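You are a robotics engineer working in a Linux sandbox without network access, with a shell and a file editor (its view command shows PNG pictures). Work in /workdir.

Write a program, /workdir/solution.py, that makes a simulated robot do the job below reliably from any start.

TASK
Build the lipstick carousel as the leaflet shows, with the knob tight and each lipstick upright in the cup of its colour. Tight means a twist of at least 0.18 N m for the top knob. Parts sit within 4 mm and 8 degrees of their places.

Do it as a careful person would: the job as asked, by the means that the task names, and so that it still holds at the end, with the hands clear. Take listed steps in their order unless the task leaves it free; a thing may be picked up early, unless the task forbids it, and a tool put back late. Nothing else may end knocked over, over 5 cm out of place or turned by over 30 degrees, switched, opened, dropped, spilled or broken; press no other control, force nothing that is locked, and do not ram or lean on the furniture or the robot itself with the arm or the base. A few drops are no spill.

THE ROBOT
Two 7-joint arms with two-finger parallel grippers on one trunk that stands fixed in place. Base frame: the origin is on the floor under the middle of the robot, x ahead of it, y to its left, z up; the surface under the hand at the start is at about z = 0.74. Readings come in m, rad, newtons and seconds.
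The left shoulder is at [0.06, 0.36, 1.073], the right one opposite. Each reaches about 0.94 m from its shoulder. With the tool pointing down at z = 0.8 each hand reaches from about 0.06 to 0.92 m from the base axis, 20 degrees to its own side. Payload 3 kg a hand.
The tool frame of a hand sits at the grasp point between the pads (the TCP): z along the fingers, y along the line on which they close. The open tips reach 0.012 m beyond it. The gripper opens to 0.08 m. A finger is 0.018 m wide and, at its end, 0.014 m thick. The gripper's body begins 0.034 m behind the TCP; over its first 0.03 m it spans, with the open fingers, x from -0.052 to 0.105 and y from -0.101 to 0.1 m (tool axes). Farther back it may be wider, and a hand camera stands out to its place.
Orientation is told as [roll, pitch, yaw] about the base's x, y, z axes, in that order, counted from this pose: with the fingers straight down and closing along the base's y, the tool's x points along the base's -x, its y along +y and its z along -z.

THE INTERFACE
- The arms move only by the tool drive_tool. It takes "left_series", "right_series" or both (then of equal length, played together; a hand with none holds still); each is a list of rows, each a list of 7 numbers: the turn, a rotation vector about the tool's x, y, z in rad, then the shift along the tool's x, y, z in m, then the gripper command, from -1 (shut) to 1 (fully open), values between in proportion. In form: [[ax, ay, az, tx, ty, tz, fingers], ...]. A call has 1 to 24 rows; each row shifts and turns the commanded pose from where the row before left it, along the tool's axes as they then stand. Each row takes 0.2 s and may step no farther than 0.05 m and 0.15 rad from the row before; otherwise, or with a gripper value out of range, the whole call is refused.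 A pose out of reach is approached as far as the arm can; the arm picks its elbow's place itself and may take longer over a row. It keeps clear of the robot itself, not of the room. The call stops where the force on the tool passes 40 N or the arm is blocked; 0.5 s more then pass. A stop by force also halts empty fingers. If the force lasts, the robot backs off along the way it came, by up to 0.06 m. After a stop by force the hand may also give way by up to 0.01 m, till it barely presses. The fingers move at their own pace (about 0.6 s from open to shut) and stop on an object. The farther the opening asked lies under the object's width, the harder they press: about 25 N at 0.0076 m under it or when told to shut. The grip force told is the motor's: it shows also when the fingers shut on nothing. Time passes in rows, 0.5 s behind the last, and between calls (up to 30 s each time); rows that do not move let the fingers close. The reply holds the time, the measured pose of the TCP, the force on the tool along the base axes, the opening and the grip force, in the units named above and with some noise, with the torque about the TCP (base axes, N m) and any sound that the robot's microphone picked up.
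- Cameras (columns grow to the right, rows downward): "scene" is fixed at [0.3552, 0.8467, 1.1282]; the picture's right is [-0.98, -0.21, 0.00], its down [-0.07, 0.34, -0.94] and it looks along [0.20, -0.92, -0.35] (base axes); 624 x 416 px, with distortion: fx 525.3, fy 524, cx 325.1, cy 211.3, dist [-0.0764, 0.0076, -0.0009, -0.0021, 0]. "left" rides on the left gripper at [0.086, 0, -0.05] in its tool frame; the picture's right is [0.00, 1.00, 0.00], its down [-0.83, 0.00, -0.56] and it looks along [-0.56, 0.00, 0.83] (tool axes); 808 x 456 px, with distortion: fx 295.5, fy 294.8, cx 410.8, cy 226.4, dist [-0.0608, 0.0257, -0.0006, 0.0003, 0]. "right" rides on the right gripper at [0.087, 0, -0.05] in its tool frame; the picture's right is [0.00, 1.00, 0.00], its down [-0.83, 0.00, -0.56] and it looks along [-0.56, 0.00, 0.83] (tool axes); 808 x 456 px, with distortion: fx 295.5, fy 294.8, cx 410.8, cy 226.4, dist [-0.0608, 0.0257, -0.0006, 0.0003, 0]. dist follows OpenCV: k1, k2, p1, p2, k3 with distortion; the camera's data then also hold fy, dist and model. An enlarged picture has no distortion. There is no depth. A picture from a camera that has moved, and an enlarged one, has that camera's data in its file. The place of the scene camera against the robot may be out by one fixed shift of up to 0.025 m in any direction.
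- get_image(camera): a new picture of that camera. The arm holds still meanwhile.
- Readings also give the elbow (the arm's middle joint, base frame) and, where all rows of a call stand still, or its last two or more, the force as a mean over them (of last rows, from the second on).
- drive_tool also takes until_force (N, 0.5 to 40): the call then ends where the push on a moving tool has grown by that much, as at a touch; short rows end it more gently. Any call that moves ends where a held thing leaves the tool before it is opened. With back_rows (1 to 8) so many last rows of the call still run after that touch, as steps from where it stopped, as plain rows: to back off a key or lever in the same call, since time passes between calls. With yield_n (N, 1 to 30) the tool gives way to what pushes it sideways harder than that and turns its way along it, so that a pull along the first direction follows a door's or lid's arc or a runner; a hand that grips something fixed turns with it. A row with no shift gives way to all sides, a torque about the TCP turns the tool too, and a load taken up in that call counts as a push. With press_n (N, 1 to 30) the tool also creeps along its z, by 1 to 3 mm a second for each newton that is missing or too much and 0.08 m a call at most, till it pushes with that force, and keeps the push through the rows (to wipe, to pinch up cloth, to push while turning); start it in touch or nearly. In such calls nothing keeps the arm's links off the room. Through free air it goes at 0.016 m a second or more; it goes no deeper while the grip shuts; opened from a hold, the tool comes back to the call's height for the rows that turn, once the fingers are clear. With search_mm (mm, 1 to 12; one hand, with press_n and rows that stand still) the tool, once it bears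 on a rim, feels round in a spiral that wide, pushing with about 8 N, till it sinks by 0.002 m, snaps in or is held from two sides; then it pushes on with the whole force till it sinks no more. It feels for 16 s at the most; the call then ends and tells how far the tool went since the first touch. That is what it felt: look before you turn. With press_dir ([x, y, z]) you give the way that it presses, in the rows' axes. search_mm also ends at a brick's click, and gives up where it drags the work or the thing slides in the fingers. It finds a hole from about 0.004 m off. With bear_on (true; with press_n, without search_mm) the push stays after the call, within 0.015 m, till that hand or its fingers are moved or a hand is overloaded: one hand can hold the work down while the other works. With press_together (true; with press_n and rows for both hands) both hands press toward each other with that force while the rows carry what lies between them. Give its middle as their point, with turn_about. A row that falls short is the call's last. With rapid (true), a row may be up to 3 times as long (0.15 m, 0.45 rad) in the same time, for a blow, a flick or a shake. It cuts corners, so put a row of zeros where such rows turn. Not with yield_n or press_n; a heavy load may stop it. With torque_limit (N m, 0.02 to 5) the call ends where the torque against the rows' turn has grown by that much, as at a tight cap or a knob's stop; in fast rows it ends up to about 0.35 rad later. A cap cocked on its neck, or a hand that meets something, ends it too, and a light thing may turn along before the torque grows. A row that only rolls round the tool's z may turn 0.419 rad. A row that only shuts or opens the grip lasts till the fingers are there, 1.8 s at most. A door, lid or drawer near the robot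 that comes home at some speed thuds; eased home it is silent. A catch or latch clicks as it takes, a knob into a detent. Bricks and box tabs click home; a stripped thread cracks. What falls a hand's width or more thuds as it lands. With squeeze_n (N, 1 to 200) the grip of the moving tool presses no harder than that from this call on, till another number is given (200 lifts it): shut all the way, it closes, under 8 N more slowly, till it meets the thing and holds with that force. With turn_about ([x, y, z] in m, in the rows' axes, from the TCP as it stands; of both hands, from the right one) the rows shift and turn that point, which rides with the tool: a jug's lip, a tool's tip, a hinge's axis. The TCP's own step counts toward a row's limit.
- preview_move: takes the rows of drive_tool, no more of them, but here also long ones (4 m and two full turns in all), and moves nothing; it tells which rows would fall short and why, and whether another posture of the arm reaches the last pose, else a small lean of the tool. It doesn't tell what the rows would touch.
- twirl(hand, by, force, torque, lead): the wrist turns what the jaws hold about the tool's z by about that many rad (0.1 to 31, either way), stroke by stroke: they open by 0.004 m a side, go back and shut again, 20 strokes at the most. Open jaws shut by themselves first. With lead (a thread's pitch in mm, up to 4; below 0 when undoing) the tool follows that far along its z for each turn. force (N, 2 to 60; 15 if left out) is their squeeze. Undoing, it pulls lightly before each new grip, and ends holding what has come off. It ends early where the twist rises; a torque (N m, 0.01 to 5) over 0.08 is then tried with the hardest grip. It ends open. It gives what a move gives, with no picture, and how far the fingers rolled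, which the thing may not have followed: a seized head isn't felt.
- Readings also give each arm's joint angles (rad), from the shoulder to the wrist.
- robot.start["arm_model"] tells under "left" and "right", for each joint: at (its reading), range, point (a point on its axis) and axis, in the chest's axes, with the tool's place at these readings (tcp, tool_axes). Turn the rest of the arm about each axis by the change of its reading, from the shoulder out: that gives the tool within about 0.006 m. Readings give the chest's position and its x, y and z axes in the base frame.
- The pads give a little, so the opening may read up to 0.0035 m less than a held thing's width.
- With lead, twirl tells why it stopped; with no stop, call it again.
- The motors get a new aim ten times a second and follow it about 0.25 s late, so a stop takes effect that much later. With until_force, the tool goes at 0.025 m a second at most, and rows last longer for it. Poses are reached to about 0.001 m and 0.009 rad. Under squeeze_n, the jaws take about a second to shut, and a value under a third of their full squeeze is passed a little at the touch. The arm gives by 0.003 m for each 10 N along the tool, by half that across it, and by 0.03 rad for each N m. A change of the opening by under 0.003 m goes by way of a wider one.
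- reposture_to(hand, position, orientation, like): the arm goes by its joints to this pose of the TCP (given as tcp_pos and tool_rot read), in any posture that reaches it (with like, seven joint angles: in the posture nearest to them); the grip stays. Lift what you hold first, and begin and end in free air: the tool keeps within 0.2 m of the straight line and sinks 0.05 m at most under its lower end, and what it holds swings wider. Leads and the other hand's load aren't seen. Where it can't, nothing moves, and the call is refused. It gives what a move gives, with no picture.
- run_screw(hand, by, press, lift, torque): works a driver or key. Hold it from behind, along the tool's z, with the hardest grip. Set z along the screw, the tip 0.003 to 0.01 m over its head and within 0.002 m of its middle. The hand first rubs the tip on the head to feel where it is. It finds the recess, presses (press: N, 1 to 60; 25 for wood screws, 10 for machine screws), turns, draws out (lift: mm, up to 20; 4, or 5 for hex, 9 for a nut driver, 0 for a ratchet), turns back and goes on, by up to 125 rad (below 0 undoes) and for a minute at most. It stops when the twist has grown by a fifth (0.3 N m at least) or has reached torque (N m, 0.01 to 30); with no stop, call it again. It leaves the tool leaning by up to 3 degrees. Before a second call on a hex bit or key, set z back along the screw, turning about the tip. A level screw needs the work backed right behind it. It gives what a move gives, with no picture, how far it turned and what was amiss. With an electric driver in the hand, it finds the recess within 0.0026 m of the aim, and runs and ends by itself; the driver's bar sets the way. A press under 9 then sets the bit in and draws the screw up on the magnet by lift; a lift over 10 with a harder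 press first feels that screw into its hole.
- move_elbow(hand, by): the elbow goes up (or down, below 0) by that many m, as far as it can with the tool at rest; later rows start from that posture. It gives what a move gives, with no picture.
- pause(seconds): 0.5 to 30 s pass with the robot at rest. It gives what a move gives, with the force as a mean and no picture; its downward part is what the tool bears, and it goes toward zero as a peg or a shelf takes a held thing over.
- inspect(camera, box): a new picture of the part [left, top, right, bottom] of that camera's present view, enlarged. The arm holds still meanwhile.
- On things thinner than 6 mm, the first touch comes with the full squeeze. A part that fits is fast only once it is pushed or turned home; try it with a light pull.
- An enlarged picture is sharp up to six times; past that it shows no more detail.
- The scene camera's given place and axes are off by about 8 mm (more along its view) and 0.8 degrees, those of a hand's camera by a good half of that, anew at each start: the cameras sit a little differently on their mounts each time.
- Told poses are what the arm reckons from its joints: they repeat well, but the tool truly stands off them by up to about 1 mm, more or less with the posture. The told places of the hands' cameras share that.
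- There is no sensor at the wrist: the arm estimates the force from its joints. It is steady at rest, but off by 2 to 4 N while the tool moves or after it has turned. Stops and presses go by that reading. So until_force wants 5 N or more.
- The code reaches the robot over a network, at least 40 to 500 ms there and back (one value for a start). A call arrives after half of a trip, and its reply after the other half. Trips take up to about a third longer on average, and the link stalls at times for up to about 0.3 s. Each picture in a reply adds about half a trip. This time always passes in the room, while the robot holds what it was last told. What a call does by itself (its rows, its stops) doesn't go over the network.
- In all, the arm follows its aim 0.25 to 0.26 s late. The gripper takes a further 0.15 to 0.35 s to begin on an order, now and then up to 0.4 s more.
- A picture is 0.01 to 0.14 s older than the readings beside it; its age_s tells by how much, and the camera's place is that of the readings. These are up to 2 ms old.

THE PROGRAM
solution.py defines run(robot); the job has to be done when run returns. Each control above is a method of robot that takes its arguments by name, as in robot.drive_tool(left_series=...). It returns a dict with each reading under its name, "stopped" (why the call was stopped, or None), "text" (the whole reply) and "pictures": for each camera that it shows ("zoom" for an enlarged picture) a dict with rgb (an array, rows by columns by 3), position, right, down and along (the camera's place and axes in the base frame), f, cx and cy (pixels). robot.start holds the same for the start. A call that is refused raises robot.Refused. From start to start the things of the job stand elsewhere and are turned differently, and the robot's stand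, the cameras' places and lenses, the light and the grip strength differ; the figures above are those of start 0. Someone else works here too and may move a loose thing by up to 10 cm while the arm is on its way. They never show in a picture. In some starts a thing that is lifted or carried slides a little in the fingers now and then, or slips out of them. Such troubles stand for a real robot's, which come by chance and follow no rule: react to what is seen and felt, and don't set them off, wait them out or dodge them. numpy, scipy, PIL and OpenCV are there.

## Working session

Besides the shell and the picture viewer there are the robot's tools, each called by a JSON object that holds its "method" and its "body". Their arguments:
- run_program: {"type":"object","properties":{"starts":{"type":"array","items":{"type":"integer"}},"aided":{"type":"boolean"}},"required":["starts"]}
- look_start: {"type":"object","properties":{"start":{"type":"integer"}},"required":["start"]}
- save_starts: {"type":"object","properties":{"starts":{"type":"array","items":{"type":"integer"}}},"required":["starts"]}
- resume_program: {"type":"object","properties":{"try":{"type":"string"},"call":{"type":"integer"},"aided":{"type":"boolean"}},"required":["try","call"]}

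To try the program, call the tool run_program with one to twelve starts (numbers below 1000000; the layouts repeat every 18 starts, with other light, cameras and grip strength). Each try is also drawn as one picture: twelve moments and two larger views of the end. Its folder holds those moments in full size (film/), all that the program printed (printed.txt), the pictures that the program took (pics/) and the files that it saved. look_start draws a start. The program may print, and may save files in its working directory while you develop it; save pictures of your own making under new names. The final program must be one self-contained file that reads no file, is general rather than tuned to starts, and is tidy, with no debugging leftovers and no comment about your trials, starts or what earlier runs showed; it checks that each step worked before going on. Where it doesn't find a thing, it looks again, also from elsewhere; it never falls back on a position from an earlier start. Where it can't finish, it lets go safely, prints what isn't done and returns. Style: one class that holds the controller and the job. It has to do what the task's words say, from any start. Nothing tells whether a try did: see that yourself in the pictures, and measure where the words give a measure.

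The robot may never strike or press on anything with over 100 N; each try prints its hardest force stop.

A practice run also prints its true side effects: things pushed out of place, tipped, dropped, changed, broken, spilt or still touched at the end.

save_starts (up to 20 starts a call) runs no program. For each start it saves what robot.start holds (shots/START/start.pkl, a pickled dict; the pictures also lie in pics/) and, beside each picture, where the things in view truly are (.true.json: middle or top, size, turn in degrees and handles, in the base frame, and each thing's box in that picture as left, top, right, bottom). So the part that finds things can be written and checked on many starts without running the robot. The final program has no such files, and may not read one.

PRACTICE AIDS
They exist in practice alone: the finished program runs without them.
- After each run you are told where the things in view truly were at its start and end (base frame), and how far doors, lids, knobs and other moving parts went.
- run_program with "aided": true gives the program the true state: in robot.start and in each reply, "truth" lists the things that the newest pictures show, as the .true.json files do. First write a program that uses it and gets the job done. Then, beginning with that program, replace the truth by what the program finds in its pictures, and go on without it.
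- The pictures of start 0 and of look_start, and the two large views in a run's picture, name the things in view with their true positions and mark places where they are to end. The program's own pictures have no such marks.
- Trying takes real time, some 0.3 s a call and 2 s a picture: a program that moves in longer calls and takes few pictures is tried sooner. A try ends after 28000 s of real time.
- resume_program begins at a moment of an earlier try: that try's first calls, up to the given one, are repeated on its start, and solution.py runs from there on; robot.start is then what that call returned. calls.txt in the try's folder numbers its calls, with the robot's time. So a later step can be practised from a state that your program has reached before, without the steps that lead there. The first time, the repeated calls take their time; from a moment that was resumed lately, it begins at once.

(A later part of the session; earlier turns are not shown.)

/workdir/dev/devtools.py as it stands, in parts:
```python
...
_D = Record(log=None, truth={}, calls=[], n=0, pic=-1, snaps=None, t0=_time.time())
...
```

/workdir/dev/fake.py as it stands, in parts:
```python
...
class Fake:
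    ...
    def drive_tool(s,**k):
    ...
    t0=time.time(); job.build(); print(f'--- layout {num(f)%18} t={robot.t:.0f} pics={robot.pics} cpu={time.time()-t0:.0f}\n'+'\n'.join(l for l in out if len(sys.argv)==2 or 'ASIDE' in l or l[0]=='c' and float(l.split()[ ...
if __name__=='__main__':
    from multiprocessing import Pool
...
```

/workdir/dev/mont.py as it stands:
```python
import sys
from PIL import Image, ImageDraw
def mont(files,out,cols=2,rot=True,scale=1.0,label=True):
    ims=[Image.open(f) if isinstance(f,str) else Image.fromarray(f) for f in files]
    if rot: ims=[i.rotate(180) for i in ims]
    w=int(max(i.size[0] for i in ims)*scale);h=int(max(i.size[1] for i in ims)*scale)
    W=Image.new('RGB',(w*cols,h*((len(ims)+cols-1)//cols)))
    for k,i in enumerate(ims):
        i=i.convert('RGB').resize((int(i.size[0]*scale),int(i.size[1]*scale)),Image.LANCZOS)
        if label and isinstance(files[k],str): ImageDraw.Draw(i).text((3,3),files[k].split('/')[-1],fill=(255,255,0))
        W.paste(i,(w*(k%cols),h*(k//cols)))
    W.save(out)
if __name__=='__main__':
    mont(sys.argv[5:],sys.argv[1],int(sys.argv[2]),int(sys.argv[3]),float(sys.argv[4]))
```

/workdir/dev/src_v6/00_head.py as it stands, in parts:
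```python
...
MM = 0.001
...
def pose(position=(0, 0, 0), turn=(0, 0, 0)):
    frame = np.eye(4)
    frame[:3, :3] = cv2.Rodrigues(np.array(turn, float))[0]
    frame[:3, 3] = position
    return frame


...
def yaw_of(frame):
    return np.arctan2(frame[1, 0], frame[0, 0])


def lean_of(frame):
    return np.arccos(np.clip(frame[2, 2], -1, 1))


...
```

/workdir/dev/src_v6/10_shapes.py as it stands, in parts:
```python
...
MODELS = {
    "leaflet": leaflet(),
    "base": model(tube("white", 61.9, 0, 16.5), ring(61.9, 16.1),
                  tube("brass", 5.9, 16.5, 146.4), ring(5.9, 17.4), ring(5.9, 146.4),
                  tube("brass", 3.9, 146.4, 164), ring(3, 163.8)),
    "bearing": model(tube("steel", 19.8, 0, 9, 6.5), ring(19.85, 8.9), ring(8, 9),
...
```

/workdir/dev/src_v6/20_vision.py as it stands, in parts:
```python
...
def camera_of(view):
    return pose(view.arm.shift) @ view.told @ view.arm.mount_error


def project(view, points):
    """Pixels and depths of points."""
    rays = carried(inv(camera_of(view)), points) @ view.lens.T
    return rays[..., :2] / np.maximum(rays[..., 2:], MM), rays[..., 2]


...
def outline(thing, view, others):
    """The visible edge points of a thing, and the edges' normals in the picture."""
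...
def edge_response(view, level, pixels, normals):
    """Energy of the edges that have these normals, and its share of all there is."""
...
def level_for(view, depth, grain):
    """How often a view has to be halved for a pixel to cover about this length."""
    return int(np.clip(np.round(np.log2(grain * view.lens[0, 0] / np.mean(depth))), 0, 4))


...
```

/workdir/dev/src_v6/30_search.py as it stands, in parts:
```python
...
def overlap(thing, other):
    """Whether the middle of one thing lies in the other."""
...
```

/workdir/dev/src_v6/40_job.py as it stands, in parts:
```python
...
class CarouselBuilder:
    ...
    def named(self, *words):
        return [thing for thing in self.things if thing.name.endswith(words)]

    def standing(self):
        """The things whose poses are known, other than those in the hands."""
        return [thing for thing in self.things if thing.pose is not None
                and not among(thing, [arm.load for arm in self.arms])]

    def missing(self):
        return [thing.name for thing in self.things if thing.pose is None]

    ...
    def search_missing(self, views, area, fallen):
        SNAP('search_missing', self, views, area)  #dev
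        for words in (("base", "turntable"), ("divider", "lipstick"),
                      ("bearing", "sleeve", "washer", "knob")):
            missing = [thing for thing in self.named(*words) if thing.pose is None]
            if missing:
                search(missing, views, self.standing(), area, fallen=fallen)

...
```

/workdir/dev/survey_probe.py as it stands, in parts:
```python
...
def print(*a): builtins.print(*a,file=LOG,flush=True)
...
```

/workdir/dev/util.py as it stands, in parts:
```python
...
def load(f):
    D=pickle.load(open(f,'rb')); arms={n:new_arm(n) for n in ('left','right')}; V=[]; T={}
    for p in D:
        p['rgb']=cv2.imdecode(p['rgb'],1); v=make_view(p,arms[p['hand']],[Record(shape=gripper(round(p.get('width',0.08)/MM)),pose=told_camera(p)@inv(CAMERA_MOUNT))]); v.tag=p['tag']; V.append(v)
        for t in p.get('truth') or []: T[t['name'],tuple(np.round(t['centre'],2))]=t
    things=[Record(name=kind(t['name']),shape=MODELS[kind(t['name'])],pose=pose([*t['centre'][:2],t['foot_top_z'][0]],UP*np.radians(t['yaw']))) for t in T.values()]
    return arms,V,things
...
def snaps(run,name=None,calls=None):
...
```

```bash
cd /workdir && cat src/10_shapes.py && cat > dev/s1.py <<'E'
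from util import *
run=sys.argv[1]
for n,nm,job,(views,area) in snaps(run,'search_missing'):
    print('call',n,job.missing())
    def dbg(o,m):
        if o.name=='divider': print('   ',o.pose[:3,3],round(np.degrees(yaw_of(o.pose))),round(np.degrees(lean_of(o.pose))),'%.2f e%.2f c%.2f s%.1f'%(m.score,m.edge,m.colour,m.shown))
    sol.DEBUG=dbg; sol.SNAP=lambda *a:None
    job.search_missing(views,area,fallen=n>30)
    for t in job.named('divider'): print(None if t.pose is None else t.pose[:3,3])
E
python dev/s1.py 026_start231
```

```text
# ------------------------------------------------------------------ models of the parts
# Sizes are given in mm. A model consists of these tables, one row for each item:
#   tubes: x, y, bore, radius, low, high       boxes: middle, half size, slope about y
#   edges: point, direction                    walls: x, y, radius, z, slope of the normal
#   skin: point, normal, colour                cloud: point
COLUMNS = dict(tubes=(6, 0), boxes=(6, 1), edges=(3, 3), walls=(4, 1), skin=(3, 4), cloud=(3, 0))

# Warmth, magenta and brightness against the table's (see tone), and the brightness's spread.
COLOURS = dict(
    red=(0.53, 0.68, -0.7, 0.45), orange=(0.53, 0.14, -0.25, 0.4), beige=(0.19, 0.1, 0.0, 0.35),
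    pink=(0.15, 0.44, 0.0, 0.4), purple=(-0.07, 0.68, -0.5, 0.45), brown=(0.27, 0.17, -0.8, 0.35),
    rose=(0.115, 0.215, 0.1, 0.45), white=(0.025, 0.085, 0.05, 0.5), brass=(0.28, -0.06, -0.3, 0.5),
    steel=(0.005, 0.085, -0.1, 0.55), black=(0.0, 0.1, -1.15, 0.4), table=(0.0, 0.0, 0.0, 0.4))


def compass(count):
    return [(np.cos(angle), np.sin(angle)) for angle in spaced(0, TURN, TURN / count)]


def ring(radius, z, x=0, y=0):
    around = compass(int(np.clip(3 * radius, 20, 120)))
    return dict(edges=[(x + radius * c, y + radius * s, z, -s, c, 0) for c, s in around])


def line(start, end, pitch=2.5):
    along = np.subtract(end, start)
    return dict(edges=[(*(start + share * along), *(along / norm(along)))
                       for share in spaced(0, 1, pitch / norm(along))])


def tube(colour, radius, low, high, bore=0, x=0, y=0):
    tint = list(COLOURS).index(colour)
    tall = high - low > 5
    middle = (radius + bore) / 2
    skin = [(x + middle * c, y + middle * s, high, 0, 0, 1, tint) for c, s in compass(10)]
    skin += [(x + radius * c, y + radius * s, z, c, s, 0, tint)
             for z in spaced(low, high, 20) for c, s in compass(10) if tall]
    profile = [(radius, z) for z in (low, *spaced(low, high, 3), high)]
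    profile += [(r, high) for r in spaced(bore, radius, 3)]
    cloud = [(x + r * c, y + r * s, z) for r, z in profile for c, s in compass(4 * int(r / 2 + 2))]
    return dict(tubes=[(x, y, bore, radius, low, high)], skin=skin, cloud=cloud,
                walls=[(x, y, radius, z, 0) for z in spaced(low + 1, high - 1, 2.5) if tall])


def dome(colour, radius, low):
    tint = list(COLOURS).index(colour)
    levels = [(radius * np.cos(slope), low + radius * np.sin(slope), slope)
              for slope in spaced(0, 1.3, 0.05)]
    skin = [(r * c, r * s, z, c * np.cos(slope), s * np.cos(slope), np.sin(slope), tint)
            for r, z, slope in levels[8::8] for c, s in compass(8)]
    return dict(tubes=[(0, 0, 0, r, low, z) for r, z, _ in levels[6::6]], skin=skin,
                walls=[(0, 0, *level) for level in levels],
                cloud=[(r * c, r * s, z) for r, z, _ in levels[::5] for c, s in compass(24)])


def box(xs, ys, zs, colour=None, slope=0.0):
    """A box between the given limits, then sloped about the y axis."""
    axes = pose(turn=(0, slope, 0))[:3, :3]
    middle, half = np.mean([xs, ys, zs], axis=1), np.ptp([xs, ys, zs], axis=1) / 2
    grid = np.stack(np.meshgrid(*(np.linspace(-h, h, int(h / 2 + 2)) for h in half)), -1)
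    solid = dict(boxes=[(*middle, *half, slope)],
                 cloud=(middle + grid[(abs(grid) == half).any(-1)]) @ axes.T)
    if colour:
        thin = np.eye(3)[np.argmin(half)]
        ticks = [(-h, h) if flat else spaced(-h, h, 2 * h / 3) for h, flat in zip(half, thin)]
        solid["skin"] = [(*(axes @ (middle + offset)), *(axes @ (thin * np.sign(offset))),
                          list(COLOURS).index(colour)) for offset in product(*ticks)]
    return solid


def model(*pieces, period=0.0):
    """Joins pieces to a model in metres, which looks the same again after a turn by period."""
    shape = Record(period=period)
    for name, (lengths, others) in COLUMNS.items():
        rows = np.vstack([np.reshape(piece.get(name, ()), (-1, lengths + others))
                          for piece in pieces])
        setattr(shape, name, rows * np.r_[np.full(lengths, MM), np.ones(others)])
    shape.middle = (shape.cloud.min(0) + shape.cloud.max(0)) / 2
    shape.size = norm(shape.cloud - shape.middle, axis=1).max()
    shape.radius = norm(shape.cloud[:, :2], axis=1).max()
    shape.height = shape.cloud[:, 2].max()
    return shape


def slot_ribs():
    for quarter, side, (inner, outer) in product(range(4), (-1, 1), ((15, 23), (71, 79))):
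        frame = spin(quarter * TURN / 4)
        yield box(*carried(frame, [(inner, 2.4 * side, 4), (outer, 5.5 * side, 23)]).T)
        yield line(*carried(frame, [(inner, 5.5 * side, 24), (outer, 5.5 * side, 24)]), 1)
        yield line(*carried(frame, [(inner, 2.4 * side, 22), (outer, 2.4 * side, 22)]), 1)


def cup_place(shade):
    return carried(spin(SHADES.index(shade) * TURN / 6), (43, 0, 4))


def cups():
    for shade in SHADES:
        x, y, floor = cup_place(shade)
        yield from (tube(shade, 13.2, floor, 24, 10.1, x, y), ring(13.25, 24, x, y),
                    ring(13.2, floor, x, y), ring(10.1, 22.4, x, y))


def lipstick(shade):
    return model(tube("brass", 9.25, 0, 26.5), tube(shade, 9.25, 26.5, 72),
                 ring(9.25, 0.3), ring(9.25, 26.6), ring(9.15, 71.1))


def divider():
    half = [(24, 0), (30.9, 0), (30.9, 34), (30.3, 37.1), (28.6, 39.7), (26, 41.4), (23, 42),
            (0, 42)]
    edges = [line((side * x, y, z), (side * next_x, y, next_z))
             for side in (-1, 1) for y in (-2, 2) for (x, z), (next_x, next_z) in pairwise(half)]
    return model(box((-31, 31), (-2, 2), (0, 42), "white"), *edges, period=TURN / 2)


def leaflet():
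    slope, side, foot, head = TURN / 12, 210, 6, 303
    corners = carried(pose(turn=(0, slope, 0)),
                      [(0, -side, foot), (0, side, foot), (0, side, head), (0, -side, head)])
    return model(box((0, 3), (-side, side), (foot, head), "white", slope),
                 *(line(corners[k - 1], corners[k], 8) for k in range(4)), period=TURN)


MODELS = {
    "leaflet": leaflet(),
    "base": model(tube("white", 61.9, 0, 16.5), ring(61.9, 16.1),
                  tube("brass", 5.9, 16.5, 146.4), ring(5.9, 17.4), ring(5.9, 146.4),
                  tube("brass", 3.9, 146.4, 164), ring(3, 163.8)),
    "bearing": model(tube("steel", 19.8, 0, 9, 6.5), ring(19.85, 8.9), ring(8, 9),
                     *(ring(19.8, z) for z in (0, 2.8, 6.2))),
    "large turntable": model(tube("rose", 81.9, 0, 4, 6.5), tube("rose", 81.9, 0, 24, 78.8),
                             ring(81.9, 24), ring(78.8, 24), ring(81.9, 1),
                             tube("rose", 15, 4, 46, 6.5), ring(14.9, 46), ring(6.4, 45),
                             *slot_ribs(), period=TURN / 4),
    "divider": divider(),
    "sleeve": model(tube("brass", 11.8, 0, 22, 6.5), ring(11.8, 22), ring(11.9, 0), ring(8, 22)),
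    "small turntable": model(tube("white", 57.9, 0, 4, 6.5), ring(57.9, 3.9), *cups(),
                             tube("white", 12, 4, 42, 6.5), ring(11.9, 42), ring(6.4, 41.2),
                             period=TURN),
    "washer": model(tube("black", 14.8, 0, 8, 4.5), ring(14.9, 7.9), ring(14.7, 0.3),
                    ring(4.5, 7.8)),
    "knob": model(tube("brass", 13, 0, 11.8), dome("brass", 13, 11.8), ring(12.9, 0.2)),
    **{shade + " lipstick": lipstick(shade) for shade in SHADES},
}

CAMERA_TILT = 0.5965
CAMERA_MOUNT = pose((0.0863, 0, -0.0503), (0, -CAMERA_TILT, 0)) @ spin(TURN / 4)


@cache
def gripper(opening, margin=0):
    """Model of a hand in its tool frame, grown by a margin except at its pads and tips (mm)."""
    taper = [(9, 15.5, (5, 12)), (9, 18.5, (-6, 5)), (10, 22, (-18, -6)), (11, 27, (-34, -18))]
    fingers = [box((-half - margin, half + margin),
                   side * (opening / 2 + np.array([0, thickness + margin])), zs)
               for side, (half, thickness, zs) in product((-1, 1), taper)]
    body = [[(-20, 20), (-102, 102), (-42, -34)], [(-25, 25), (-102, 102), (-66, -42)],
            [(-32, 32), (-102, 102), (-104, -66)], [(-52, -30), (-16, 16), (-86, -46)],
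            [(30, 80), (-6, 6), (-100, -72)], [(-45, 45), (-90, 90), (-145, -104)]]
    camera = np.add([[37.4], [0], [-105.2]], (-14.5 - margin, 14.5 + margin))
    return model(*fingers, box(*camera, slope=-CAMERA_TILT),
                 *(box(*np.add(limits, (-margin, margin))) for limits in body))


@cache
def wrist(side, margin=0):
    """Points on the housing of a wrist, in the frame that wrist_frame gives."""
    radius = 52 + 2 * margin
    return MM * np.array([(88 + radius * c, side * y, -208 + radius * s) for c, s in compass(48)
                          for y in spaced(-130 - 2 * margin, 55 + 2 * margin, 7)])


call 26 ['base', 'bearing', 'large turntable', 'divider', 'sleeve', 'small turntable', 'washer', 'knob', 'red lipstick', 'orange lipstick', 'beige lipstick', 'pink lipstick', 'purple lipstick', 'brown lipstick', 'bearing', 'divider', 'divider', 'divider']
    [ 0.456 -0.379  0.745] 90 0 0.55 e0.69 c0.65 s5.7
    [ 0.342 -0.379  0.745] 89 0 0.52 e0.73 c0.50 s4.4
    [ 0.38  -0.379  0.745] 91 0 0.52 e0.71 c0.52 s4.8
    [ 0.415 -0.376  0.739] 91 0 0.42 e0.52 c0.66 s5.2
    [ 0.342 -0.355  0.745] 88 0 0.38 e0.47 c0.66 s4.9
    [ 0.456 -0.354  0.744] 90 0 0.38 e0.43 c0.80 s5.7
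    [ 0.38  -0.35   0.744] 91 0 0.30 e0.37 c0.65 s5.0
    [0.338 0.273 0.741] 90 0 0.43 e0.50 c0.76 s4.1
    [ 0.341 -0.394  0.739] 89 0 0.31 e0.41 c0.57 s4.3
    [0.77 0.12 0.74] 87 0 0.13 e0.15 c0.77 s2.2
    [0.338 0.253 0.737] 91 0 0.43 e0.49 c0.77 s4.5
[0.338 0.273 0.741]
[ 0.342 -0.379  0.745]
[ 0.456 -0.379  0.745]
[ 0.38  -0.379  0.745]
call 84 ['divider']
    [0.319 0.236 0.735] 92 0 0.21 e0.31 c0.46 s2.5
    [0.318 0.296 0.735] 98 0 0.19 e0.27 c0.47 s2.5
    [0.318 0.263 0.735] 93 0 0.20 e0.29 c0.47 s2.5
    [0.133 0.446 0.741] 5 0 0.50 e0.61 c0.68 s0.8
    [0.32  0.321 0.734] 93 0 0.23 e0.32 c0.55 s2.3
    [0.373 0.355 0.744] -88 90 0.50 e0.52 c0.94 s2.4
    [0.381 0.192 0.741] -85 90 0.43 e0.45 c0.94 s2.4
    [0.368 0.193 0.745] 2 90 0.43 e0.45 c0.92 s2.2
    [0.378 0.223 0.744] -87 90 0.35 e0.36 c0.94 s2.4
    [0.355 0.351 0.74 ] -178 90 0.45 e0.47 c0.92 s2.1
[0.373 0.355 0.744]
[ 0.342 -0.378  0.745]
[ 0.456 -0.379  0.745]
[ 0.38  -0.379  0.745]
```

```bash
cd /workdir && nproc && ls -d runs/0*/snaps.pkl | wc -l && ls -d runs/0*/snaps.pkl | cut -d/ -f2 | tr '\n' ' '; echo; cat dev/m2.py; cat build.sh; ls dev; cat dev/*head*.py dev/devtail.py 2>/dev/null | head -120; sed -n 85,110p runs/026_start231/calls.txt | cut -c1-200
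```

```text
2
55
019_start37 019_start42 019_start43 019_start44 019_start45 019_start46 019_start48 019_start49 019_start50 019_start51 019_start52 023_start0 023_start11 023_start15 023_start17 023_start2 023_start4 023_start42 023_start44 023_start46 023_start48 023_start5 024_start54 024_start56 024_start59 024_start62 024_start63 024_start64 024_start65 024_start66 024_start69 024_start70 024_start71 025_start199 025_start200 025_start201 025_start202 025_start204 025_start205 025_start210 025_start211 025_start212 025_start213 025_start214 026_start216 026_start218 026_start221 026_start224 026_start225 026_start226 026_start227 026_start229 026_start231 026_start233 026_start247 
from util import *
import io
old=sol.clutter_cost
def new(clutter, tool, opening):
    tips = carried(tool, [(x, side * (opening / 2 + y), 0.012) for side in (-1, 1)
                          for x in spaced(-0.014, 0.014, GRID) for y in spaced(-0.002, 0.02, GRID)])
    edges = sample(clutter, (tips[:, :2] - WORK_AREA[:, 0]) / GRID)
    return (9 * np.mean(edges ** 2)+4*edges.max()**4) * (tips[:, 2].min() < TABLE + 0.014)
def one(run):
  ims=[]
  for n,nm,job,a in snaps(run,'search_missing'):
    views,area=a; break
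  first=True; done=set()
  for n,nm,job,a in snaps(run,'track'):
    sol._D.log=io.StringIO()
    if first:
      for v in views: v.arm=job.arms[v.arm.side<0]
      ev=evidence_maps(views,job.standing(),WORK_AREA); cl=abs(ev(TABLE+.006,None)); first=False
    job.clutter=cl; st=job.step
    if st is None or a[0].load is None or st.thing.name not in('bearing','washer','knob','sleeve'): continue
    key=(st.thing.name,*np.round(st.origin[:2,3],2))
    if key in done: continue
    done.add(key); t=st.thing; t.pose=st.origin; t.failures=[]; a[0].load=None
    u=(t.pose[:2,3]-WORK_AREA[:,0])/GRID
    im=cv2.getRectSubPix(np.float32(cl),(61,61),tuple(map(float,u)))
    im=np.dstack([cv2.resize(np.uint8(im.clip(0,1)*255),None,fx=3,fy=3)]*3); txt=[]; P=[]
    for f,col in ((old,(255,0,0)),(new,(0,255,0))):
      sol.clutter_cost=f
      p=job.plan_transfer(t,[st.place],job.standing()); T=t.pose@p.approach; P.append(T)
      for s in (-1,1):
        q=carried(T,[(x,s*(p.opening/2+y),.012) for x,y in ((-.009,0),(.009,0),(.009,.0155),(-.009,.0155))])[:,:2]
        cv2.polylines(im,[np.int32(((q-t.pose[:2,3])/GRID+30.5)*3)],True,col,1)
      txt.append(f'{p.arm.name[0]} {p.cost:.1f} {np.degrees(lean_of(T@DOWN)):.0f} {p.opening*1000:.0f}')
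    for k,s in enumerate([run[-2:]+t.name]+txt): cv2.putText(im,s,(2,12+k*12),0,.4,(255,255,0))
    ims.append(im)
  return ims
from multiprocessing import Pool
ims=sum(Pool(2).map(one,sys.argv[1:],1),[])
mont(ims,'my/a.png',8,False,1)
#!/bin/sh
# ./build.sh -> solution.py with logging;  ./build.sh final -> clean solution.py
cd /workdir && cat src/[0-9]*.py dev/devtools.py > dev/sol.py
if [ "$1" = final ]; then cat src/[0-9]*.py | grep -v '#dev$' > solution.py; else cp dev/sol.py solution.py; fi
c1.py
c2.py
c3.py
d1.py
d2.py
d3.py
d4.py
devtools.py
e.py
e1.py
ed.py
ends.py
fake.py
kn.sh
lg.sh
lib0.py
lib1.py
m1.py
m2.py
mem.py
mont.py
mp.py
p1.py
p2.py
p3.py
p4.py
p5.py
p6.py
pv.py
res.py
s1.py
sol.py
src_v1
src_v2
src_v3
src_v4
src_v5
src_v6
st.py
survey_probe.py
t1.py
t2.py
t3.py
t4.py
t5.py
t6.py
truth.py
util.py
v1.py
x1.py
85 199.2 s drive_tool
86 200.3 s move_elbow
87 204.1 s drive_tool
88 207.7 s drive_tool
89 212.1 s drive_tool
90 216.6 s drive_tool
91 217.7 s move_elbow
92 218.7 s drive_tool
93 219.8 s move_elbow
94 220.8 s drive_tool
95 221.9 s move_elbow
96 222.9 s drive_tool
97 224.0 s move_elbow
98 225.0 s drive_tool
99 226.1 s move_elbow
100 227.2 s drive_tool
101 228.9 s move_elbow
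102 230.5 s drive_tool
103 231.6 s move_elbow
104 234.2 s drive_tool
```

```bash
cd /workdir && cat dev/devtools.py && cat > dev/s2.py <<'E'
"offers of every stored search: plain and weakest-direction edge support, from table and tray level"
from util import *
import io
from scipy.linalg import eigvalsh
def weakest(thing,views,others):
    E,W=[np.zeros(0)],[np.zeros((0,3))]
    for view in views:
        points,normals=outline(thing,view,others)
        if len(points):
            pixels,depth=project(view,points); level=level_for(view,depth,.5*MM)
            E.append(edge_response(view,level,pixels[:,None],normals)[1][:,0]); W.append(normals@camera_of(view)[:3,:2].T)
    E,W=np.concatenate(E),np.vstack(W)
    return eigvalsh(W.T*E@W,W.T@W+np.eye(3))[0]
def one(run):
    out=[]
    try:
        for n,nm,job,(views,area) in snaps(run,'search_missing'):
            sol._D.log=io.StringIO()
            def dbg(o,m): out.append(dict(run=run,call=n,name=o.name,pose=o.pose.copy(),m=m,weak=weakest(o,views,job.standing())))
            sol.DEBUG=dbg; sol.SNAP=lambda *a:None; k=len(out)
            job.search_missing(views,area,fallen=n>30)
            for o in out[k:]:
                o['dist']=min([norm((t.pose-o['pose'])[:3,3]) for t in job.standing() if t.name==o['name']]+[9])
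                o['other']=any(overlap(Record(pose=o['pose'],shape=MODELS[o['name']]),t) for t in job.standing())
    except Exception as e: print(run,repr(e))
    print(run,len(out),flush=True)
    return out
if __name__=='__main__':
    from multiprocessing import Pool
    runs=sorted(f.split('/')[1] for f in glob.glob(sys.argv[2]+'/snaps.pkl'))
    pickle.dump(sum(Pool(2).map(one,runs,1),[]),open(sys.argv[1],'wb'))
E
(time python dev/s2.py my/offers.pkl 'runs/02[456]*') > my/s2.log 2>&1 &
cat > /workdir/solution.py <<'E'
import numpy as np
def run(robot):
    def show(r,h): print(r['t'],h,r[h+'_tcp_pos'],r[h+'_tool_rot'],r[h+'_joint angles'],r[h+'_elbow'],r.get('stopped'),r['text'][:160].replace('\n',' | '))
    r=robot.start
    for h in('left','right'): show(r,h)
    for h,s in (('right',-1),('left',1)):
        try:
            r=robot.reposture_to(hand=h,position=[0.4,0.52*s,1.1],orientation=[0,0,0],like=[0.4*s,-0.4,0,2.6,0,0.9,0.4*s]); show(r,h)
        except robot.Refused as e: print('REFUSED',e)
E
```

```text
import pickle as _pickle, time as _time
np.set_printoptions(suppress=True, precision=1, linewidth=250, legacy='1.25')
_D = Record(log=None, truth={}, calls=[], n=0, pic=-1, snaps=None, t0=_time.time())
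def DEBUG(*a): pass
def _fmt(a):
    if isinstance(a, (float, np.floating)): return f'{a:.4g}'
    if isinstance(a, np.ndarray) and a.size and abs(a).max() < 1.3 and a.size == 3 and a[2] > 0.7 and a[0] > 0.2: return '[' + ' '.join(f'{x:.4f}' for x in a) + ']'
    if isinstance(a, (list, tuple)): return '(' + ' '.join(map(_fmt, a)) + ')'
    return str(a)
def LOG(*a):
    if _D.log is None: _D.log = open('log.txt', 'w')
    print(_D.n, *map(_fmt, a), file=_D.log, flush=True)
def _kind(n):
    n = n.replace('new ', '')
    return {'carousel base': 'base', 'black collar': 'washer', 'top knob': 'knob', 'thrust bearing': 'bearing', 'large pink turntable': 'large turntable', 'spacer sleeve': 'sleeve', 'small cream turntable': 'small turntable'}.get(n, n)
def SHOW(tag, thing, views, job):
    if thing.pose is None: return LOG(tag, thing.name, 'MISSING')
    out = ' '.join('%.2f/%.2f/%.2f' % (m.edge, m.colour, m.shown) for m in [match(thing, v, job.standing()) for v in ([[v] for v in views] if len(views) < 5 else [views])])
    mid = carried(thing.pose, thing.shape.middle)
    c = [t for t in _D.truth if _kind(t['name']) == thing.name]
    if c:
        t = min(c, key=lambda t: norm(mid - t['centre']))
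        out += f" err {(mid - t['centre']) * 1000} tilt {t.get('tilt')}" + (f" yaw {np.degrees(wrapped(yaw_of(thing.pose) - np.radians(t['yaw']), thing.shape.period)):.1f}" if thing.shape.period else '')
    LOG(tag, thing.name, thing.pose[:3, 3], f'{np.degrees(yaw_of(thing.pose)):.1f}' if thing.shape.period else '', f'lean {np.degrees(lean_of(thing.pose)):.0f}' if lean_of(thing.pose) > 0.03 else '', out)
class RECORD:
    def __init__(s, robot):
        s.robot, s.start, s.Refused = robot, robot.start, robot.Refused
        s.recent = []
    def __getattr__(s, name):
        def call(**args):
            r = getattr(s.robot, name)(**args); _D.n += 1
            if _D.n > 1100 or _time.time() - _D.t0 > 4200: raise SystemExit('watchdog')
            if r.get('pictures'):
                _D.pic += 1
                s.recent = (s.recent if _D.n < 32 else s.recent[-1:]) + [r.get('truth') or []]
                _D.truth = list({(t['name'], tuple(np.round(t['centre'], 1)) if 'divider' not in t['name'] else tuple(t['centre'])): t for l in s.recent for t in l}.values())
            extra = [l for l in r['text'].split('\n') if l and not l.startswith(('every row', 'stops so far', 'left_', 'right_', 'chest', 't:', 'left joints', 'right joints'))]
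            if extra and not r.get('pictures'): LOG('    TEXT', name, r.get('t'), ' | '.join(extra)[:400])
            return r
        return call
def PEEK(job, arm):
    if not _D.truth: return ''
    job.look(arm, job.base.pose[:3, 3] + 0.165 * UP, 0.02)
    return [(t['name'][:8], t['centre'], t['yaw']) for t in job.robot.recent[-1] if t['name'] in ('top knob', 'carousel base')]
def TAG(view, picture):
    view.source = _D.pic, {k: v for k, v in picture.items() if k != 'rgb'}
    return view
class _Snap(_pickle.Pickler):
    def persistent_id(s, o):
        if isinstance(o, RECORD): return ('robot',)
        if isinstance(o, np.ndarray) and o.size > 50000: return ('big',)
        if isinstance(o, Record) and hasattr(o, 'cloud'):
            for n, m in MODELS.items():
                if m is o: return ('model', n)
            return ('gripper', round(2000 * (abs(o.boxes[0, 1]) - o.boxes[0, 4])))
def SNAP(name, job, *args):
    if _D.pic < 0: return
    if _D.snaps is None: _D.snaps = open('snaps.pkl', 'wb')
    _Snap(_D.snaps).dump((_D.n, name, _D.truth, (vars(job), *args))); _D.snaps.flush()
```

{"method": "resume_program", "body": {"try": "026_start231", "call": 90}}

```text
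start 231: the program ran to its end; ended at 223 s after 2 calls; force stops 0; side effects: none; picture: runs/027_start231/film.png
truly, at the start (base frame, m): carousel base middle [0.292, -0.098, 0.822], turned -106.0 degrees; divider middle [0.343, -0.38, 0.766], turned -90.0 degrees; divider middle [0.381, -0.38, 0.766], turned -90.0 degrees; divider middle [0.419, -0.38, 0.766], turned -90.0 degrees; divider middle [0.457, -0.38, 0.766], turned -90.0 degrees; new red lipstick middle [0.288, -0.398, 0.776], turned 72.0 degrees; new orange lipstick middle [0.524, -0.113, 0.776], turned 162.0 degrees; new beige lipstick middle [0.481, -0.135, 0.776], turned 107.0 degrees; new pink lipstick middle [0.436, -0.16, 0.776], turned 110.0 degrees; new purple lipstick middle [0.622, -0.409, 0.776], turned 154.0 degrees; new brown lipstick middle [0.281, -0.49, 0.776], turned 88.0 degrees; thrust bearing middle [0.297, 0.086, 0.744], turned 67.0 degrees; large pink turntable middle [0.422, 0.302, 0.768], turned -87.0 degrees; spacer sleeve middle [0.671, 0.194, 0.751], turned 177.0 degrees; thrust bearing middle [0.531, 0.015, 0.744], turned 136.0 degrees; small cream turntable middle [0.378, -0.49, 0.761], turned 6.0 degrees
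truly, at the end (base frame, m): carousel base middle [0.292, -0.098, 0.822], turned -106.0 degrees; divider middle [0.343, -0.38, 0.766], turned -90.0 degrees; divider middle [0.381, -0.38, 0.766], turned -90.0 degrees; divider middle [0.419, -0.38, 0.766], turned -90.0 degrees; divider middle [0.457, -0.38, 0.766], turned -90.0 degrees; new red lipstick middle [0.288, -0.398, 0.776], turned 72.0 degrees; new orange lipstick middle [0.524, -0.113, 0.776], turned 162.0 degrees; new beige lipstick middle [0.481, -0.135, 0.776], turned 107.0 degrees; new pink lipstick middle [0.436, -0.16, 0.776], turned 110.0 degrees; new purple lipstick middle [0.622, -0.409, 0.776], turned 154.0 degrees; new brown lipstick middle [0.281, -0.49, 0.776], turned 88.0 degrees; large pink turntable middle [0.292, -0.098, 0.789], turned -45.0 degrees; spacer sleeve middle [0.671, 0.194, 0.751], turned 177.0 degrees; thrust bearing middle [0.531, 0.015, 0.744], turned 136.0 degrees; small cream turntable middle [0.378, -0.49, 0.761], turned 6.0 degrees; black collar middle [0.286, 0.226, 0.744], turned -31.0 degrees
216.6 left [0.3506, 0.5193, 1.0593] [-0.007, -0.002, -0.002] [0.792, -1.41, -0.976, 2.63, -0.963, 1.698, 0.368] [-0.1051, 0.625, 1.1688] None t: 216.6 | left_tcp_pos: [0.3506, 0.5193, 1.0593] | left_tool_rot: [-0.007, -0.002, -0.002] | left_force: [-1.0, -0.2, -0.4] | left_wrist_torque: [0.08, 0.26, -0.42] | le
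216.6 right [0.2378, -0.273, 1.0224] [-0.007, -0.004, -0.152] [1.278, -1.621, -0.726, 3.032, -0.738, 1.71, 1.356] [0.021, -0.681, 1.119] None t: 216.6 | left_tcp_pos: [0.3506, 0.5193, 1.0593] | left_tool_rot: [-0.007, -0.002, -0.002] | left_force: [-1.0, -0.2, -0.4] | left_wrist_torque: [0.08, 0.26, -0.42] | le
220.4 right [0.3996, -0.5201, 1.1002] [0.002, 0.002, 0.0] [-0.447, -0.557, 0.005, 2.538, 0.003, 1.164, -0.443] [-0.027, -0.3181, 1.3851] None t: 220.4 | left_tcp_pos: [0.3506, 0.5196, 1.0592] | left_tool_rot: [-0.007, -0.002, -0.003] | left_force: [-1.5, 0.0, 0.3] | left_wrist_torque: [0.1, 0.21, -0.3] | left_g
222.6 left [0.3999, 0.5196, 1.0997] [0.002, 0.0, -0.002] [0.175, -0.654, -0.534, 2.529, -0.339, 1.216, -0.143] [-0.0671, 0.425, 1.3669] None t: 222.6 | left_tcp_pos: [0.3999, 0.5196, 1.0997] | left_tool_rot: [0.002, 0.0, -0.002] | left_force: [-3.5, -0.7, 0.6] | left_wrist_torque: [-0.05, 0.02, -0.41] | left_g
```

```bash
cd /workdir && ./build.sh && grep -h -c "drive_tool.*out of reach" runs/02[3-6]*/log.txt | tr '\n' ' '; echo; grep "drive_tool.*out of reach" runs/02[3-6]*/log.txt | grep -v start231 | sed 's/  */ /g; s/out of reach, approached as far as the arm can//' | cut -c1-200 | head -40; python - <<'E'
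import re,glob
for f in sorted(glob.glob('/workdir/runs/02[4-6]*/log.txt')):
    Q=[list(map(float,m.split())) for m in re.findall(r'elbow \([^)]*\) \(([^)]*)\)',open(f).read())]
    if Q: print(f.split('/')[3],len(Q)//2,[max(abs(q[k]) for q in Q) for k in range(7)])
E
cat my/s2.log
```

```text
0 0 0 0 0 0 0 1 1 0 1 0 0 0 0 0 0 0 0 2 0 0 0 0 0 0 0 0 0 0 0 0 0 0 0 0 0 0 0 0 0 8 0 0 
runs/023_start44/log.txt:229 TEXT drive_tool 285.4 right hand : row 12 (row 12: the arm is stretched; short by 0.004 m and 0.052 rad)
runs/023_start46/log.txt:148 TEXT drive_tool 227.6 right hand : row 11 (row 11: the arm is stretched; short by 0.009 m and 0.122 rad)
runs/023_start5/log.txt:136 TEXT drive_tool 215.9 right hand : row 5 (row 5: the arm is stretched; short by 0.007 m and 0.087 rad)
runs/024_start69/log.txt:77 TEXT drive_tool 165.6 left hand : row 5 (row 5: the arm would meet the other arm; short by 0.015 m and 0.0 rad)
runs/024_start69/log.txt:121 TEXT drive_tool 246.9 left hand : row 14 (row 14: the arm would meet the other arm; short by 0.011 m and 0.017 rad)
024_start54 1 [0.291, 1.114, 0.887, 1.625, 0.778, 0.883, 1.562]
024_start56 4 [1.045, 0.817, 0.977, 2.731, 0.735, 1.215, 1.463]
024_start59 2 [1.061, 1.033, 0.646, 2.716, 0.494, 1.569, 1.025]
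024_start62 2 [0.445, 0.604, 1.112, 2.473, 0.88, 1.117, 2.585]
024_start63 1 [0.641, 0.881, 0.768, 1.791, 0.796, 0.853, 1.353]
024_start65 1 [0.218, 0.822, 0.588, 2.738, 0.45, 1.19, 0.339]
024_start69 17 [2.545, 1.515, 2.339, 3.035, 1.021, 1.669, 2.007]
024_start70 2 [0.391, 0.888, 0.934, 1.667, 0.667, 1.047, 1.993]
025_start199 6 [1.227, 1.016, 1.312, 3.033, 0.763, 1.176, 2.0]
025_start200 6 [2.791, 1.133, 2.848, 2.723, 0.798, 1.454, 1.527]
025_start201 1 [0.482, 1.031, 0.846, 2.721, 0.714, 1.379, 0.342]
025_start202 2 [1.665, 0.67, 1.016, 2.464, 0.658, 0.916, 1.518]
025_start204 1 [0.428, 0.857, 0.997, 1.789, 0.705, 1.028, 1.958]
025_start205 5 [2.831, 0.981, 2.059, 2.712, 1.044, 1.271, 1.504]
025_start210 1 [0.319, 0.841, 0.634, 2.726, 0.489, 1.215, 0.403]
025_start211 1 [0.204, 0.822, 0.586, 2.719, 0.452, 1.204, 0.326]
025_start213 6 [2.552, 1.204, 2.211, 2.787, 0.997, 1.501, 1.433]
025_start214 1 [0.309, 0.805, 0.565, 2.735, 0.429, 1.176, 0.394]
026_start216 5 [2.742, 0.794, 2.848, 2.517, 1.012, 1.063, 1.817]
026_start218 5 [1.121, 0.873, 0.981, 2.728, 0.733, 1.234, 1.452]
026_start221 2 [1.047, 1.018, 0.618, 2.737, 0.482, 1.552, 1.011]
026_start224 4 [2.843, 0.738, 2.541, 2.457, 1.353, 0.96, 1.114]
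026_start225 1 [0.927, 0.724, 0.798, 2.084, 0.796, 0.726, 0.911]
026_start227 2 [1.393, 0.478, 1.525, 2.604, 0.532, 0.953, 1.658]
026_start229 1 [0.267, 0.843, 0.639, 2.733, 0.492, 1.21, 0.368]
026_start231 13 [2.19, 1.621, 2.187, 3.033, 0.967, 1.71, 2.03]
026_start247 1 [0.204, 0.785, 0.518, 2.73, 0.393, 1.164, 0.333]
024_start54 77
024_start56 96
024_start62 78
024_start59 86
024_start64 77
024_start63 82
024_start65 76
024_start66 86
024_start70 73
024_start69 98
024_start71 81
025_start199 88
025_start200 93
025_start201 77
025_start202 77
025_start204 83
025_start205 80
025_start210 78
025_start212 76
025_start211 101
```

```bash
cd /workdir && sleep 150; tail -4 my/s2.log; cat > dev/s3.py <<'E'
from util import *
O=pickle.load(open(sys.argv[1],'rb'))
for name in ['base','large turntable','small turntable','divider','lipstick','bearing','sleeve','washer','knob']:
    S=[o for o in O if o['name'].endswith(name)]
    best={}
    for o in S:
        if o['dist']<1e-9: best[o['run'],o['call'],o['name'],*o['pose'][:2,3]]=o
    R=list(best.values()); F=[o for o in S if o['dist']>.015 and not o['other']]
    f=lambda L,k,rev: ' '.join('%.2f'%v for v in sorted(map(k,L),reverse=rev)[:6])
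    print(name,len(R),len(F))
    for lab,k in (('score',lambda o:o['m'].score),('edge',lambda o:o['m'].edge),('weak',lambda o:o['weak']),('weak*c',lambda o:o['weak']*o['m'].colour**.5),('mix',lambda o:(o['weak']+o['m'].edge)/2*o['m'].colour**.5)):
        print('   %7s real'%lab,f(R,k,False),' | false',f(F,k,True))
E
python dev/s3.py my/offers.pkl
```

```text
026_start227 88
026_start229 81
026_start233 77
026_start231 88Traceback (most recent call last):
  File "/workdir/dev/s3.py", line 2, in <module>
    O=pickle.load(open(sys.argv[1],'rb'))
                  ~~~~^^^^^^^^^^^^^^^^^^
FileNotFoundError: [Errno 2] No such file or directory: 'my/offers.pkl'
```

```bash
cd /workdir && sleep 15; tail -4 my/s2.log; python dev/s3.py my/offers.pkl
```

```text
real	7m37.589s
user	14m38.711s
sys	0m2.072s
base 33 58
     score real 0.72 0.73 0.74 0.75 0.75 0.75  | false 0.09 0.09 0.09 0.09 0.08 0.08
      edge real 0.77 0.78 0.80 0.80 0.80 0.80  | false 0.14 0.14 0.14 0.13 0.13 0.13
      weak real 0.69 0.71 0.73 0.73 0.74 0.74  | false 0.08 0.07 0.07 0.07 0.05 0.05
    weak*c real 0.64 0.66 0.66 0.68 0.69 0.69  | false 0.05 0.04 0.04 0.04 0.03 0.03
       mix real 0.69 0.70 0.70 0.71 0.72 0.72  | false 0.07 0.06 0.06 0.06 0.06 0.05
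large turntable 34 0
     score real 0.58 0.58 0.59 0.59 0.60 0.60  | false 
      edge real 0.60 0.61 0.62 0.62 0.62 0.63  | false 
      weak real 0.48 0.50 0.50 0.51 0.54 0.56  | false 
    weak*c real 0.46 0.48 0.48 0.49 0.53 0.54  | false 
       mix real 0.53 0.53 0.54 0.54 0.56 0.57  | false 
small turntable 34 94
     score real 0.57 0.62 0.66 0.66 0.67 0.67  | false 0.17 0.17 0.16 0.15 0.15 0.15
      edge real 0.66 0.67 0.71 0.71 0.72 0.72  | false 0.27 0.26 0.26 0.26 0.25 0.25
      weak real 0.45 0.50 0.51 0.62 0.63 0.64  | false 0.23 0.22 0.20 0.19 0.19 0.19
    weak*c real 0.38 0.46 0.47 0.58 0.59 0.59  | false 0.14 0.13 0.12 0.12 0.12 0.12
       mix real 0.47 0.54 0.56 0.62 0.63 0.63  | false 0.15 0.14 0.14 0.13 0.13 0.13
divider 135 60
     score real 0.43 0.46 0.47 0.49 0.50 0.50  | false 0.52 0.50 0.44 0.43 0.43 0.43
      edge real 0.50 0.52 0.52 0.55 0.55 0.56  | false 0.63 0.61 0.57 0.56 0.55 0.54
      weak real -0.01 0.07 0.19 0.19 0.20 0.20  | false 0.34 0.33 0.33 0.32 0.31 0.30
    weak*c real -0.01 0.06 0.16 0.18 0.18 0.18  | false 0.32 0.31 0.29 0.29 0.26 0.26
       mix real 0.24 0.25 0.32 0.34 0.34 0.37  | false 0.39 0.38 0.37 0.36 0.35 0.34
lipstick 200 207
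     score real 0.54 0.57 0.57 0.59 0.59 0.60  | false 0.34 0.28 0.27 0.27 0.26 0.25
      edge real 0.57 0.58 0.61 0.61 0.62 0.63  | false 0.41 0.32 0.31 0.31 0.31 0.31
      weak real -0.00 0.00 0.29 0.36 0.38 0.46  | false 0.16 0.14 0.09 0.07 0.07 0.04
    weak*c real -0.00 0.00 0.25 0.30 0.33 0.44  | false 0.16 0.09 0.08 0.05 0.03 0.03
       mix real 0.33 0.35 0.47 0.49 0.49 0.50  | false 0.20 0.15 0.14 0.14 0.13 0.12
bearing 78 184
     score real 0.50 0.53 0.54 0.54 0.55 0.55  | false 0.38 0.36 0.35 0.34 0.33 0.33
      edge real 0.56 0.60 0.60 0.60 0.61 0.62  | false 0.44 0.39 0.39 0.39 0.39 0.38
      weak real 0.47 0.50 0.51 0.51 0.52 0.54  | false 0.34 0.33 0.33 0.32 0.32 0.31
    weak*c real 0.42 0.45 0.45 0.45 0.47 0.49  | false 0.29 0.29 0.28 0.28 0.28 0.27
       mix real 0.46 0.49 0.49 0.50 0.51 0.52  | false 0.34 0.31 0.31 0.30 0.30 0.29
sleeve 33 83
     score real 0.58 0.58 0.59 0.61 0.61 0.62  | false 0.40 0.21 0.20 0.20 0.19 0.18
      edge real 0.60 0.61 0.62 0.63 0.63 0.65  | false 0.57 0.33 0.25 0.25 0.24 0.23
      weak real 0.49 0.52 0.54 0.54 0.55 0.56  | false 0.10 0.06 0.05 0.05 0.05 0.04
    weak*c real 0.47 0.51 0.51 0.52 0.53 0.53  | false 0.08 0.05 0.04 0.04 0.03 0.03
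       mix real 0.53 0.55 0.55 0.56 0.57 0.58  | false 0.20 0.14 0.11 0.10 0.09 0.09
washer 43 123
     score real 0.62 0.62 0.63 0.63 0.64 0.65  | false 0.35 0.29 0.29 0.28 0.28 0.28
      edge real 0.69 0.70 0.72 0.74 0.75 0.76  | false 0.51 0.47 0.47 0.47 0.46 0.46
      weak real -0.00 0.59 0.61 0.61 0.63 0.65  | false 0.44 0.41 0.39 0.39 0.39 0.39
    weak*c real -0.00 0.46 0.52 0.53 0.55 0.56  | false 0.25 0.24 0.24 0.23 0.23 0.22
       mix real 0.36 0.54 0.57 0.58 0.59 0.60  | false 0.28 0.27 0.25 0.25 0.25 0.25
knob 43 154
     score real 0.64 0.64 0.65 0.65 0.65 0.66  | false 0.20 0.19 0.15 0.15 0.15 0.15
      edge real 0.67 0.68 0.69 0.69 0.70 0.70  | false 0.30 0.27 0.25 0.21 0.21 0.20
      weak real 0.52 0.52 0.52 0.55 0.58 0.60  | false 0.15 0.14 0.10 0.06 0.05 0.05
    weak*c real 0.48 0.48 0.48 0.51 0.55 0.55  | false 0.10 0.08 0.07 0.05 0.04 0.04
       mix real 0.56 0.56 0.57 0.60 0.60 0.61  | false 0.15 0.11 0.11 0.10 0.09 0.08
```

```bash
cd /workdir && cat > dev/s4.py <<'E'
from util import *
O=[o for o in pickle.load(open(sys.argv[1],'rb')) if o['name']=='divider']
def show(o): m=o['m']; print('  ',o['run'],o['call'],o['pose'][:3,3],round(np.degrees(yaw_of(o['pose']))),round(np.degrees(lean_of(o['pose']))),'%.2f e%.2f c%.2f s%.1f w%.2f d%.3f'%(m.score,m.edge,m.colour,m.shown,o['weak'],o['dist']))
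R=sorted([o for o in O if o['dist']<1e-9],key=lambda o:o['m'].score)
print('accepted'); [show(o) for o in R[:22]]
print('accepted with wrong height'); [show(o) for o in R if abs(o['pose'][2,3]-.745)>.001]
print('false'); [show(o) for o in sorted([o for o in O if o['dist']>.015 and not o['other']],key=lambda o:-o['m'].score)[:16]]
print(np.percentile([[o['m'].edge,o['m'].colour,o['weak']] for o in R],[5,25,50,75],axis=0))
E
python dev/s4.py my/offers.pkl
```

```text
accepted
   026_start231 26 [0.338 0.273 0.741] 90 0 0.43 e0.50 c0.76 s4.1 w0.07 d0.000
   025_start214 26 [ 0.518 -0.329  0.745] 90 0 0.46 e0.60 c0.60 s6.7 w0.29 d0.000
   024_start70 26 [ 0.518 -0.33   0.745] 90 0 0.47 e0.61 c0.59 s6.5 w0.23 d0.000
   024_start66 94 [ 0.529 -0.349  0.746] 93 0 0.49 e0.52 c0.91 s2.4 w-0.01 d0.000
   026_start224 26 [ 0.52  -0.431  0.745] 90 0 0.50 e0.69 c0.53 s5.7 w0.53 d0.000
   025_start201 26 [ 0.656 -0.229  0.745] 90 0 0.50 e0.55 c0.83 s5.7 w0.20 d0.000
   026_start231 84 [0.373 0.355 0.744] -88 90 0.50 e0.52 c0.94 s2.4 w0.31 d0.000
   026_start229 26 [ 0.658 -0.281  0.745] 90 0 0.51 e0.55 c0.87 s6.4 w0.30 d0.000
   026_start231 26 [ 0.38  -0.379  0.745] 91 0 0.52 e0.71 c0.52 s4.8 w0.35 d0.000
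   026_start231 26 [ 0.342 -0.379  0.745] 89 0 0.52 e0.73 c0.50 s4.4 w0.57 d0.000
   026_start224 26 [ 0.558 -0.431  0.745] 90 0 0.52 e0.71 c0.54 s5.9 w0.57 d0.000
   026_start247 26 [ 0.659 -0.279  0.745] 90 0 0.52 e0.56 c0.87 s6.1 w0.27 d0.000
   025_start199 26 [ 0.606 -0.28   0.745] 90 0 0.54 e0.62 c0.75 s6.6 w0.35 d0.000
   026_start224 26 [ 0.482 -0.431  0.745] 90 0 0.55 e0.69 c0.62 s4.6 w0.49 d0.000
   024_start63 26 [ 0.713 -0.405  0.745] 90 0 0.55 e0.59 c0.88 s5.7 w0.37 d0.000
   025_start211 26 [ 0.657 -0.28   0.744] 90 0 0.55 e0.60 c0.85 s6.5 w0.38 d0.000
   026_start224 26 [ 0.443 -0.431  0.745] 90 0 0.55 e0.66 c0.71 s3.6 w0.38 d0.000
   026_start231 26 [ 0.456 -0.379  0.745] 90 0 0.55 e0.69 c0.65 s5.7 w0.29 d0.000
   025_start212 26 [ 0.656 -0.331  0.745] 90 0 0.56 e0.60 c0.87 s6.5 w0.37 d0.000
   025_start204 26 [ 0.434 -0.474  0.746] 96 0 0.56 e0.65 c0.73 s2.2 w0.43 d0.000
   024_start59 26 [ 0.66  -0.289  0.745] 79 0 0.56 e0.59 c0.90 s6.4 w0.39 d0.000
   024_start71 26 [ 0.601 -0.281  0.745] 92 0 0.56 e0.61 c0.85 s6.7 w0.31 d0.000
accepted with wrong height
   026_start231 26 [0.338 0.273 0.741] 90 0 0.43 e0.50 c0.76 s4.1 w0.07 d0.000
   024_start66 94 [ 0.529 -0.349  0.746] 93 0 0.49 e0.52 c0.91 s2.4 w-0.01 d0.000
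   026_start221 26 [ 0.662 -0.29   0.744] 79 0 0.58 e0.62 c0.86 s6.4 w0.42 d0.000
   026_start221 26 [ 0.624 -0.283  0.744] 79 0 0.67 e0.73 c0.85 s6.6 w0.54 d0.000
false
   024_start69 143 [ 0.461 -0.4    0.745] 91 90 0.52 e0.63 c0.68 s1.2 w0.31 d0.019
   026_start231 84 [0.133 0.446 0.741] 5 0 0.50 e0.61 c0.68 s0.8 w0.00 d0.257
   025_start213 26 [0.339 0.275 0.74 ] 91 0 0.44 e0.56 c0.62 s3.6 w0.09 d0.654
   026_start231 84 [0.381 0.192 0.741] -85 90 0.43 e0.45 c0.94 s2.4 w0.16 d0.163
   024_start66 94 [ 0.621 -0.183  0.745] 180 90 0.43 e0.45 c0.92 s1.8 w0.33 d0.147
   026_start231 84 [0.368 0.193 0.745] 2 90 0.43 e0.45 c0.92 s2.2 w0.33 d0.161
   024_start69 143 [ 0.363 -0.227  0.743] -89 90 0.43 e0.50 c0.72 s2.5 w0.34 d0.150
   026_start231 26 [ 0.415 -0.376  0.739] 91 0 0.42 e0.52 c0.66 s5.2 w0.32 d0.036
   024_start66 94 [ 0.613 -0.175  0.742] 90 90 0.42 e0.43 c0.92 s2.0 w0.30 d0.155
   025_start211 26 [0.529 0.353 0.737] 90 0 0.41 e0.57 c0.53 s6.3 w-0.24 d0.633
   025_start210 26 [0.498 0.309 0.737] 89 0 0.41 e0.55 c0.55 s5.3 w-0.27 d0.639
   024_start66 94 [ 0.701 -0.336  0.742] -90 90 0.40 e0.51 c0.64 s2.3 w-0.04 d0.096
   026_start216 26 [0.532 0.261 0.738] 89 0 0.40 e0.54 c0.56 s6.5 w-0.07 d0.640
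   024_start69 143 [ 0.469 -0.337  0.741] 84 0 0.39 e0.49 c0.66 s1.6 w-0.13 d0.046
   024_start66 94 [ 0.7   -0.275  0.747] -90 90 0.37 e0.45 c0.69 s2.1 w-0.04 d0.109
   024_start66 94 [ 0.664 -0.176  0.743] 92 90 0.37 e0.42 c0.77 s1.7 w0.12 d0.164
[[0.591 0.64  0.229]
 [0.65  0.828 0.355]
 [0.678 0.857 0.405]
 [0.705 0.888 0.469]]
```

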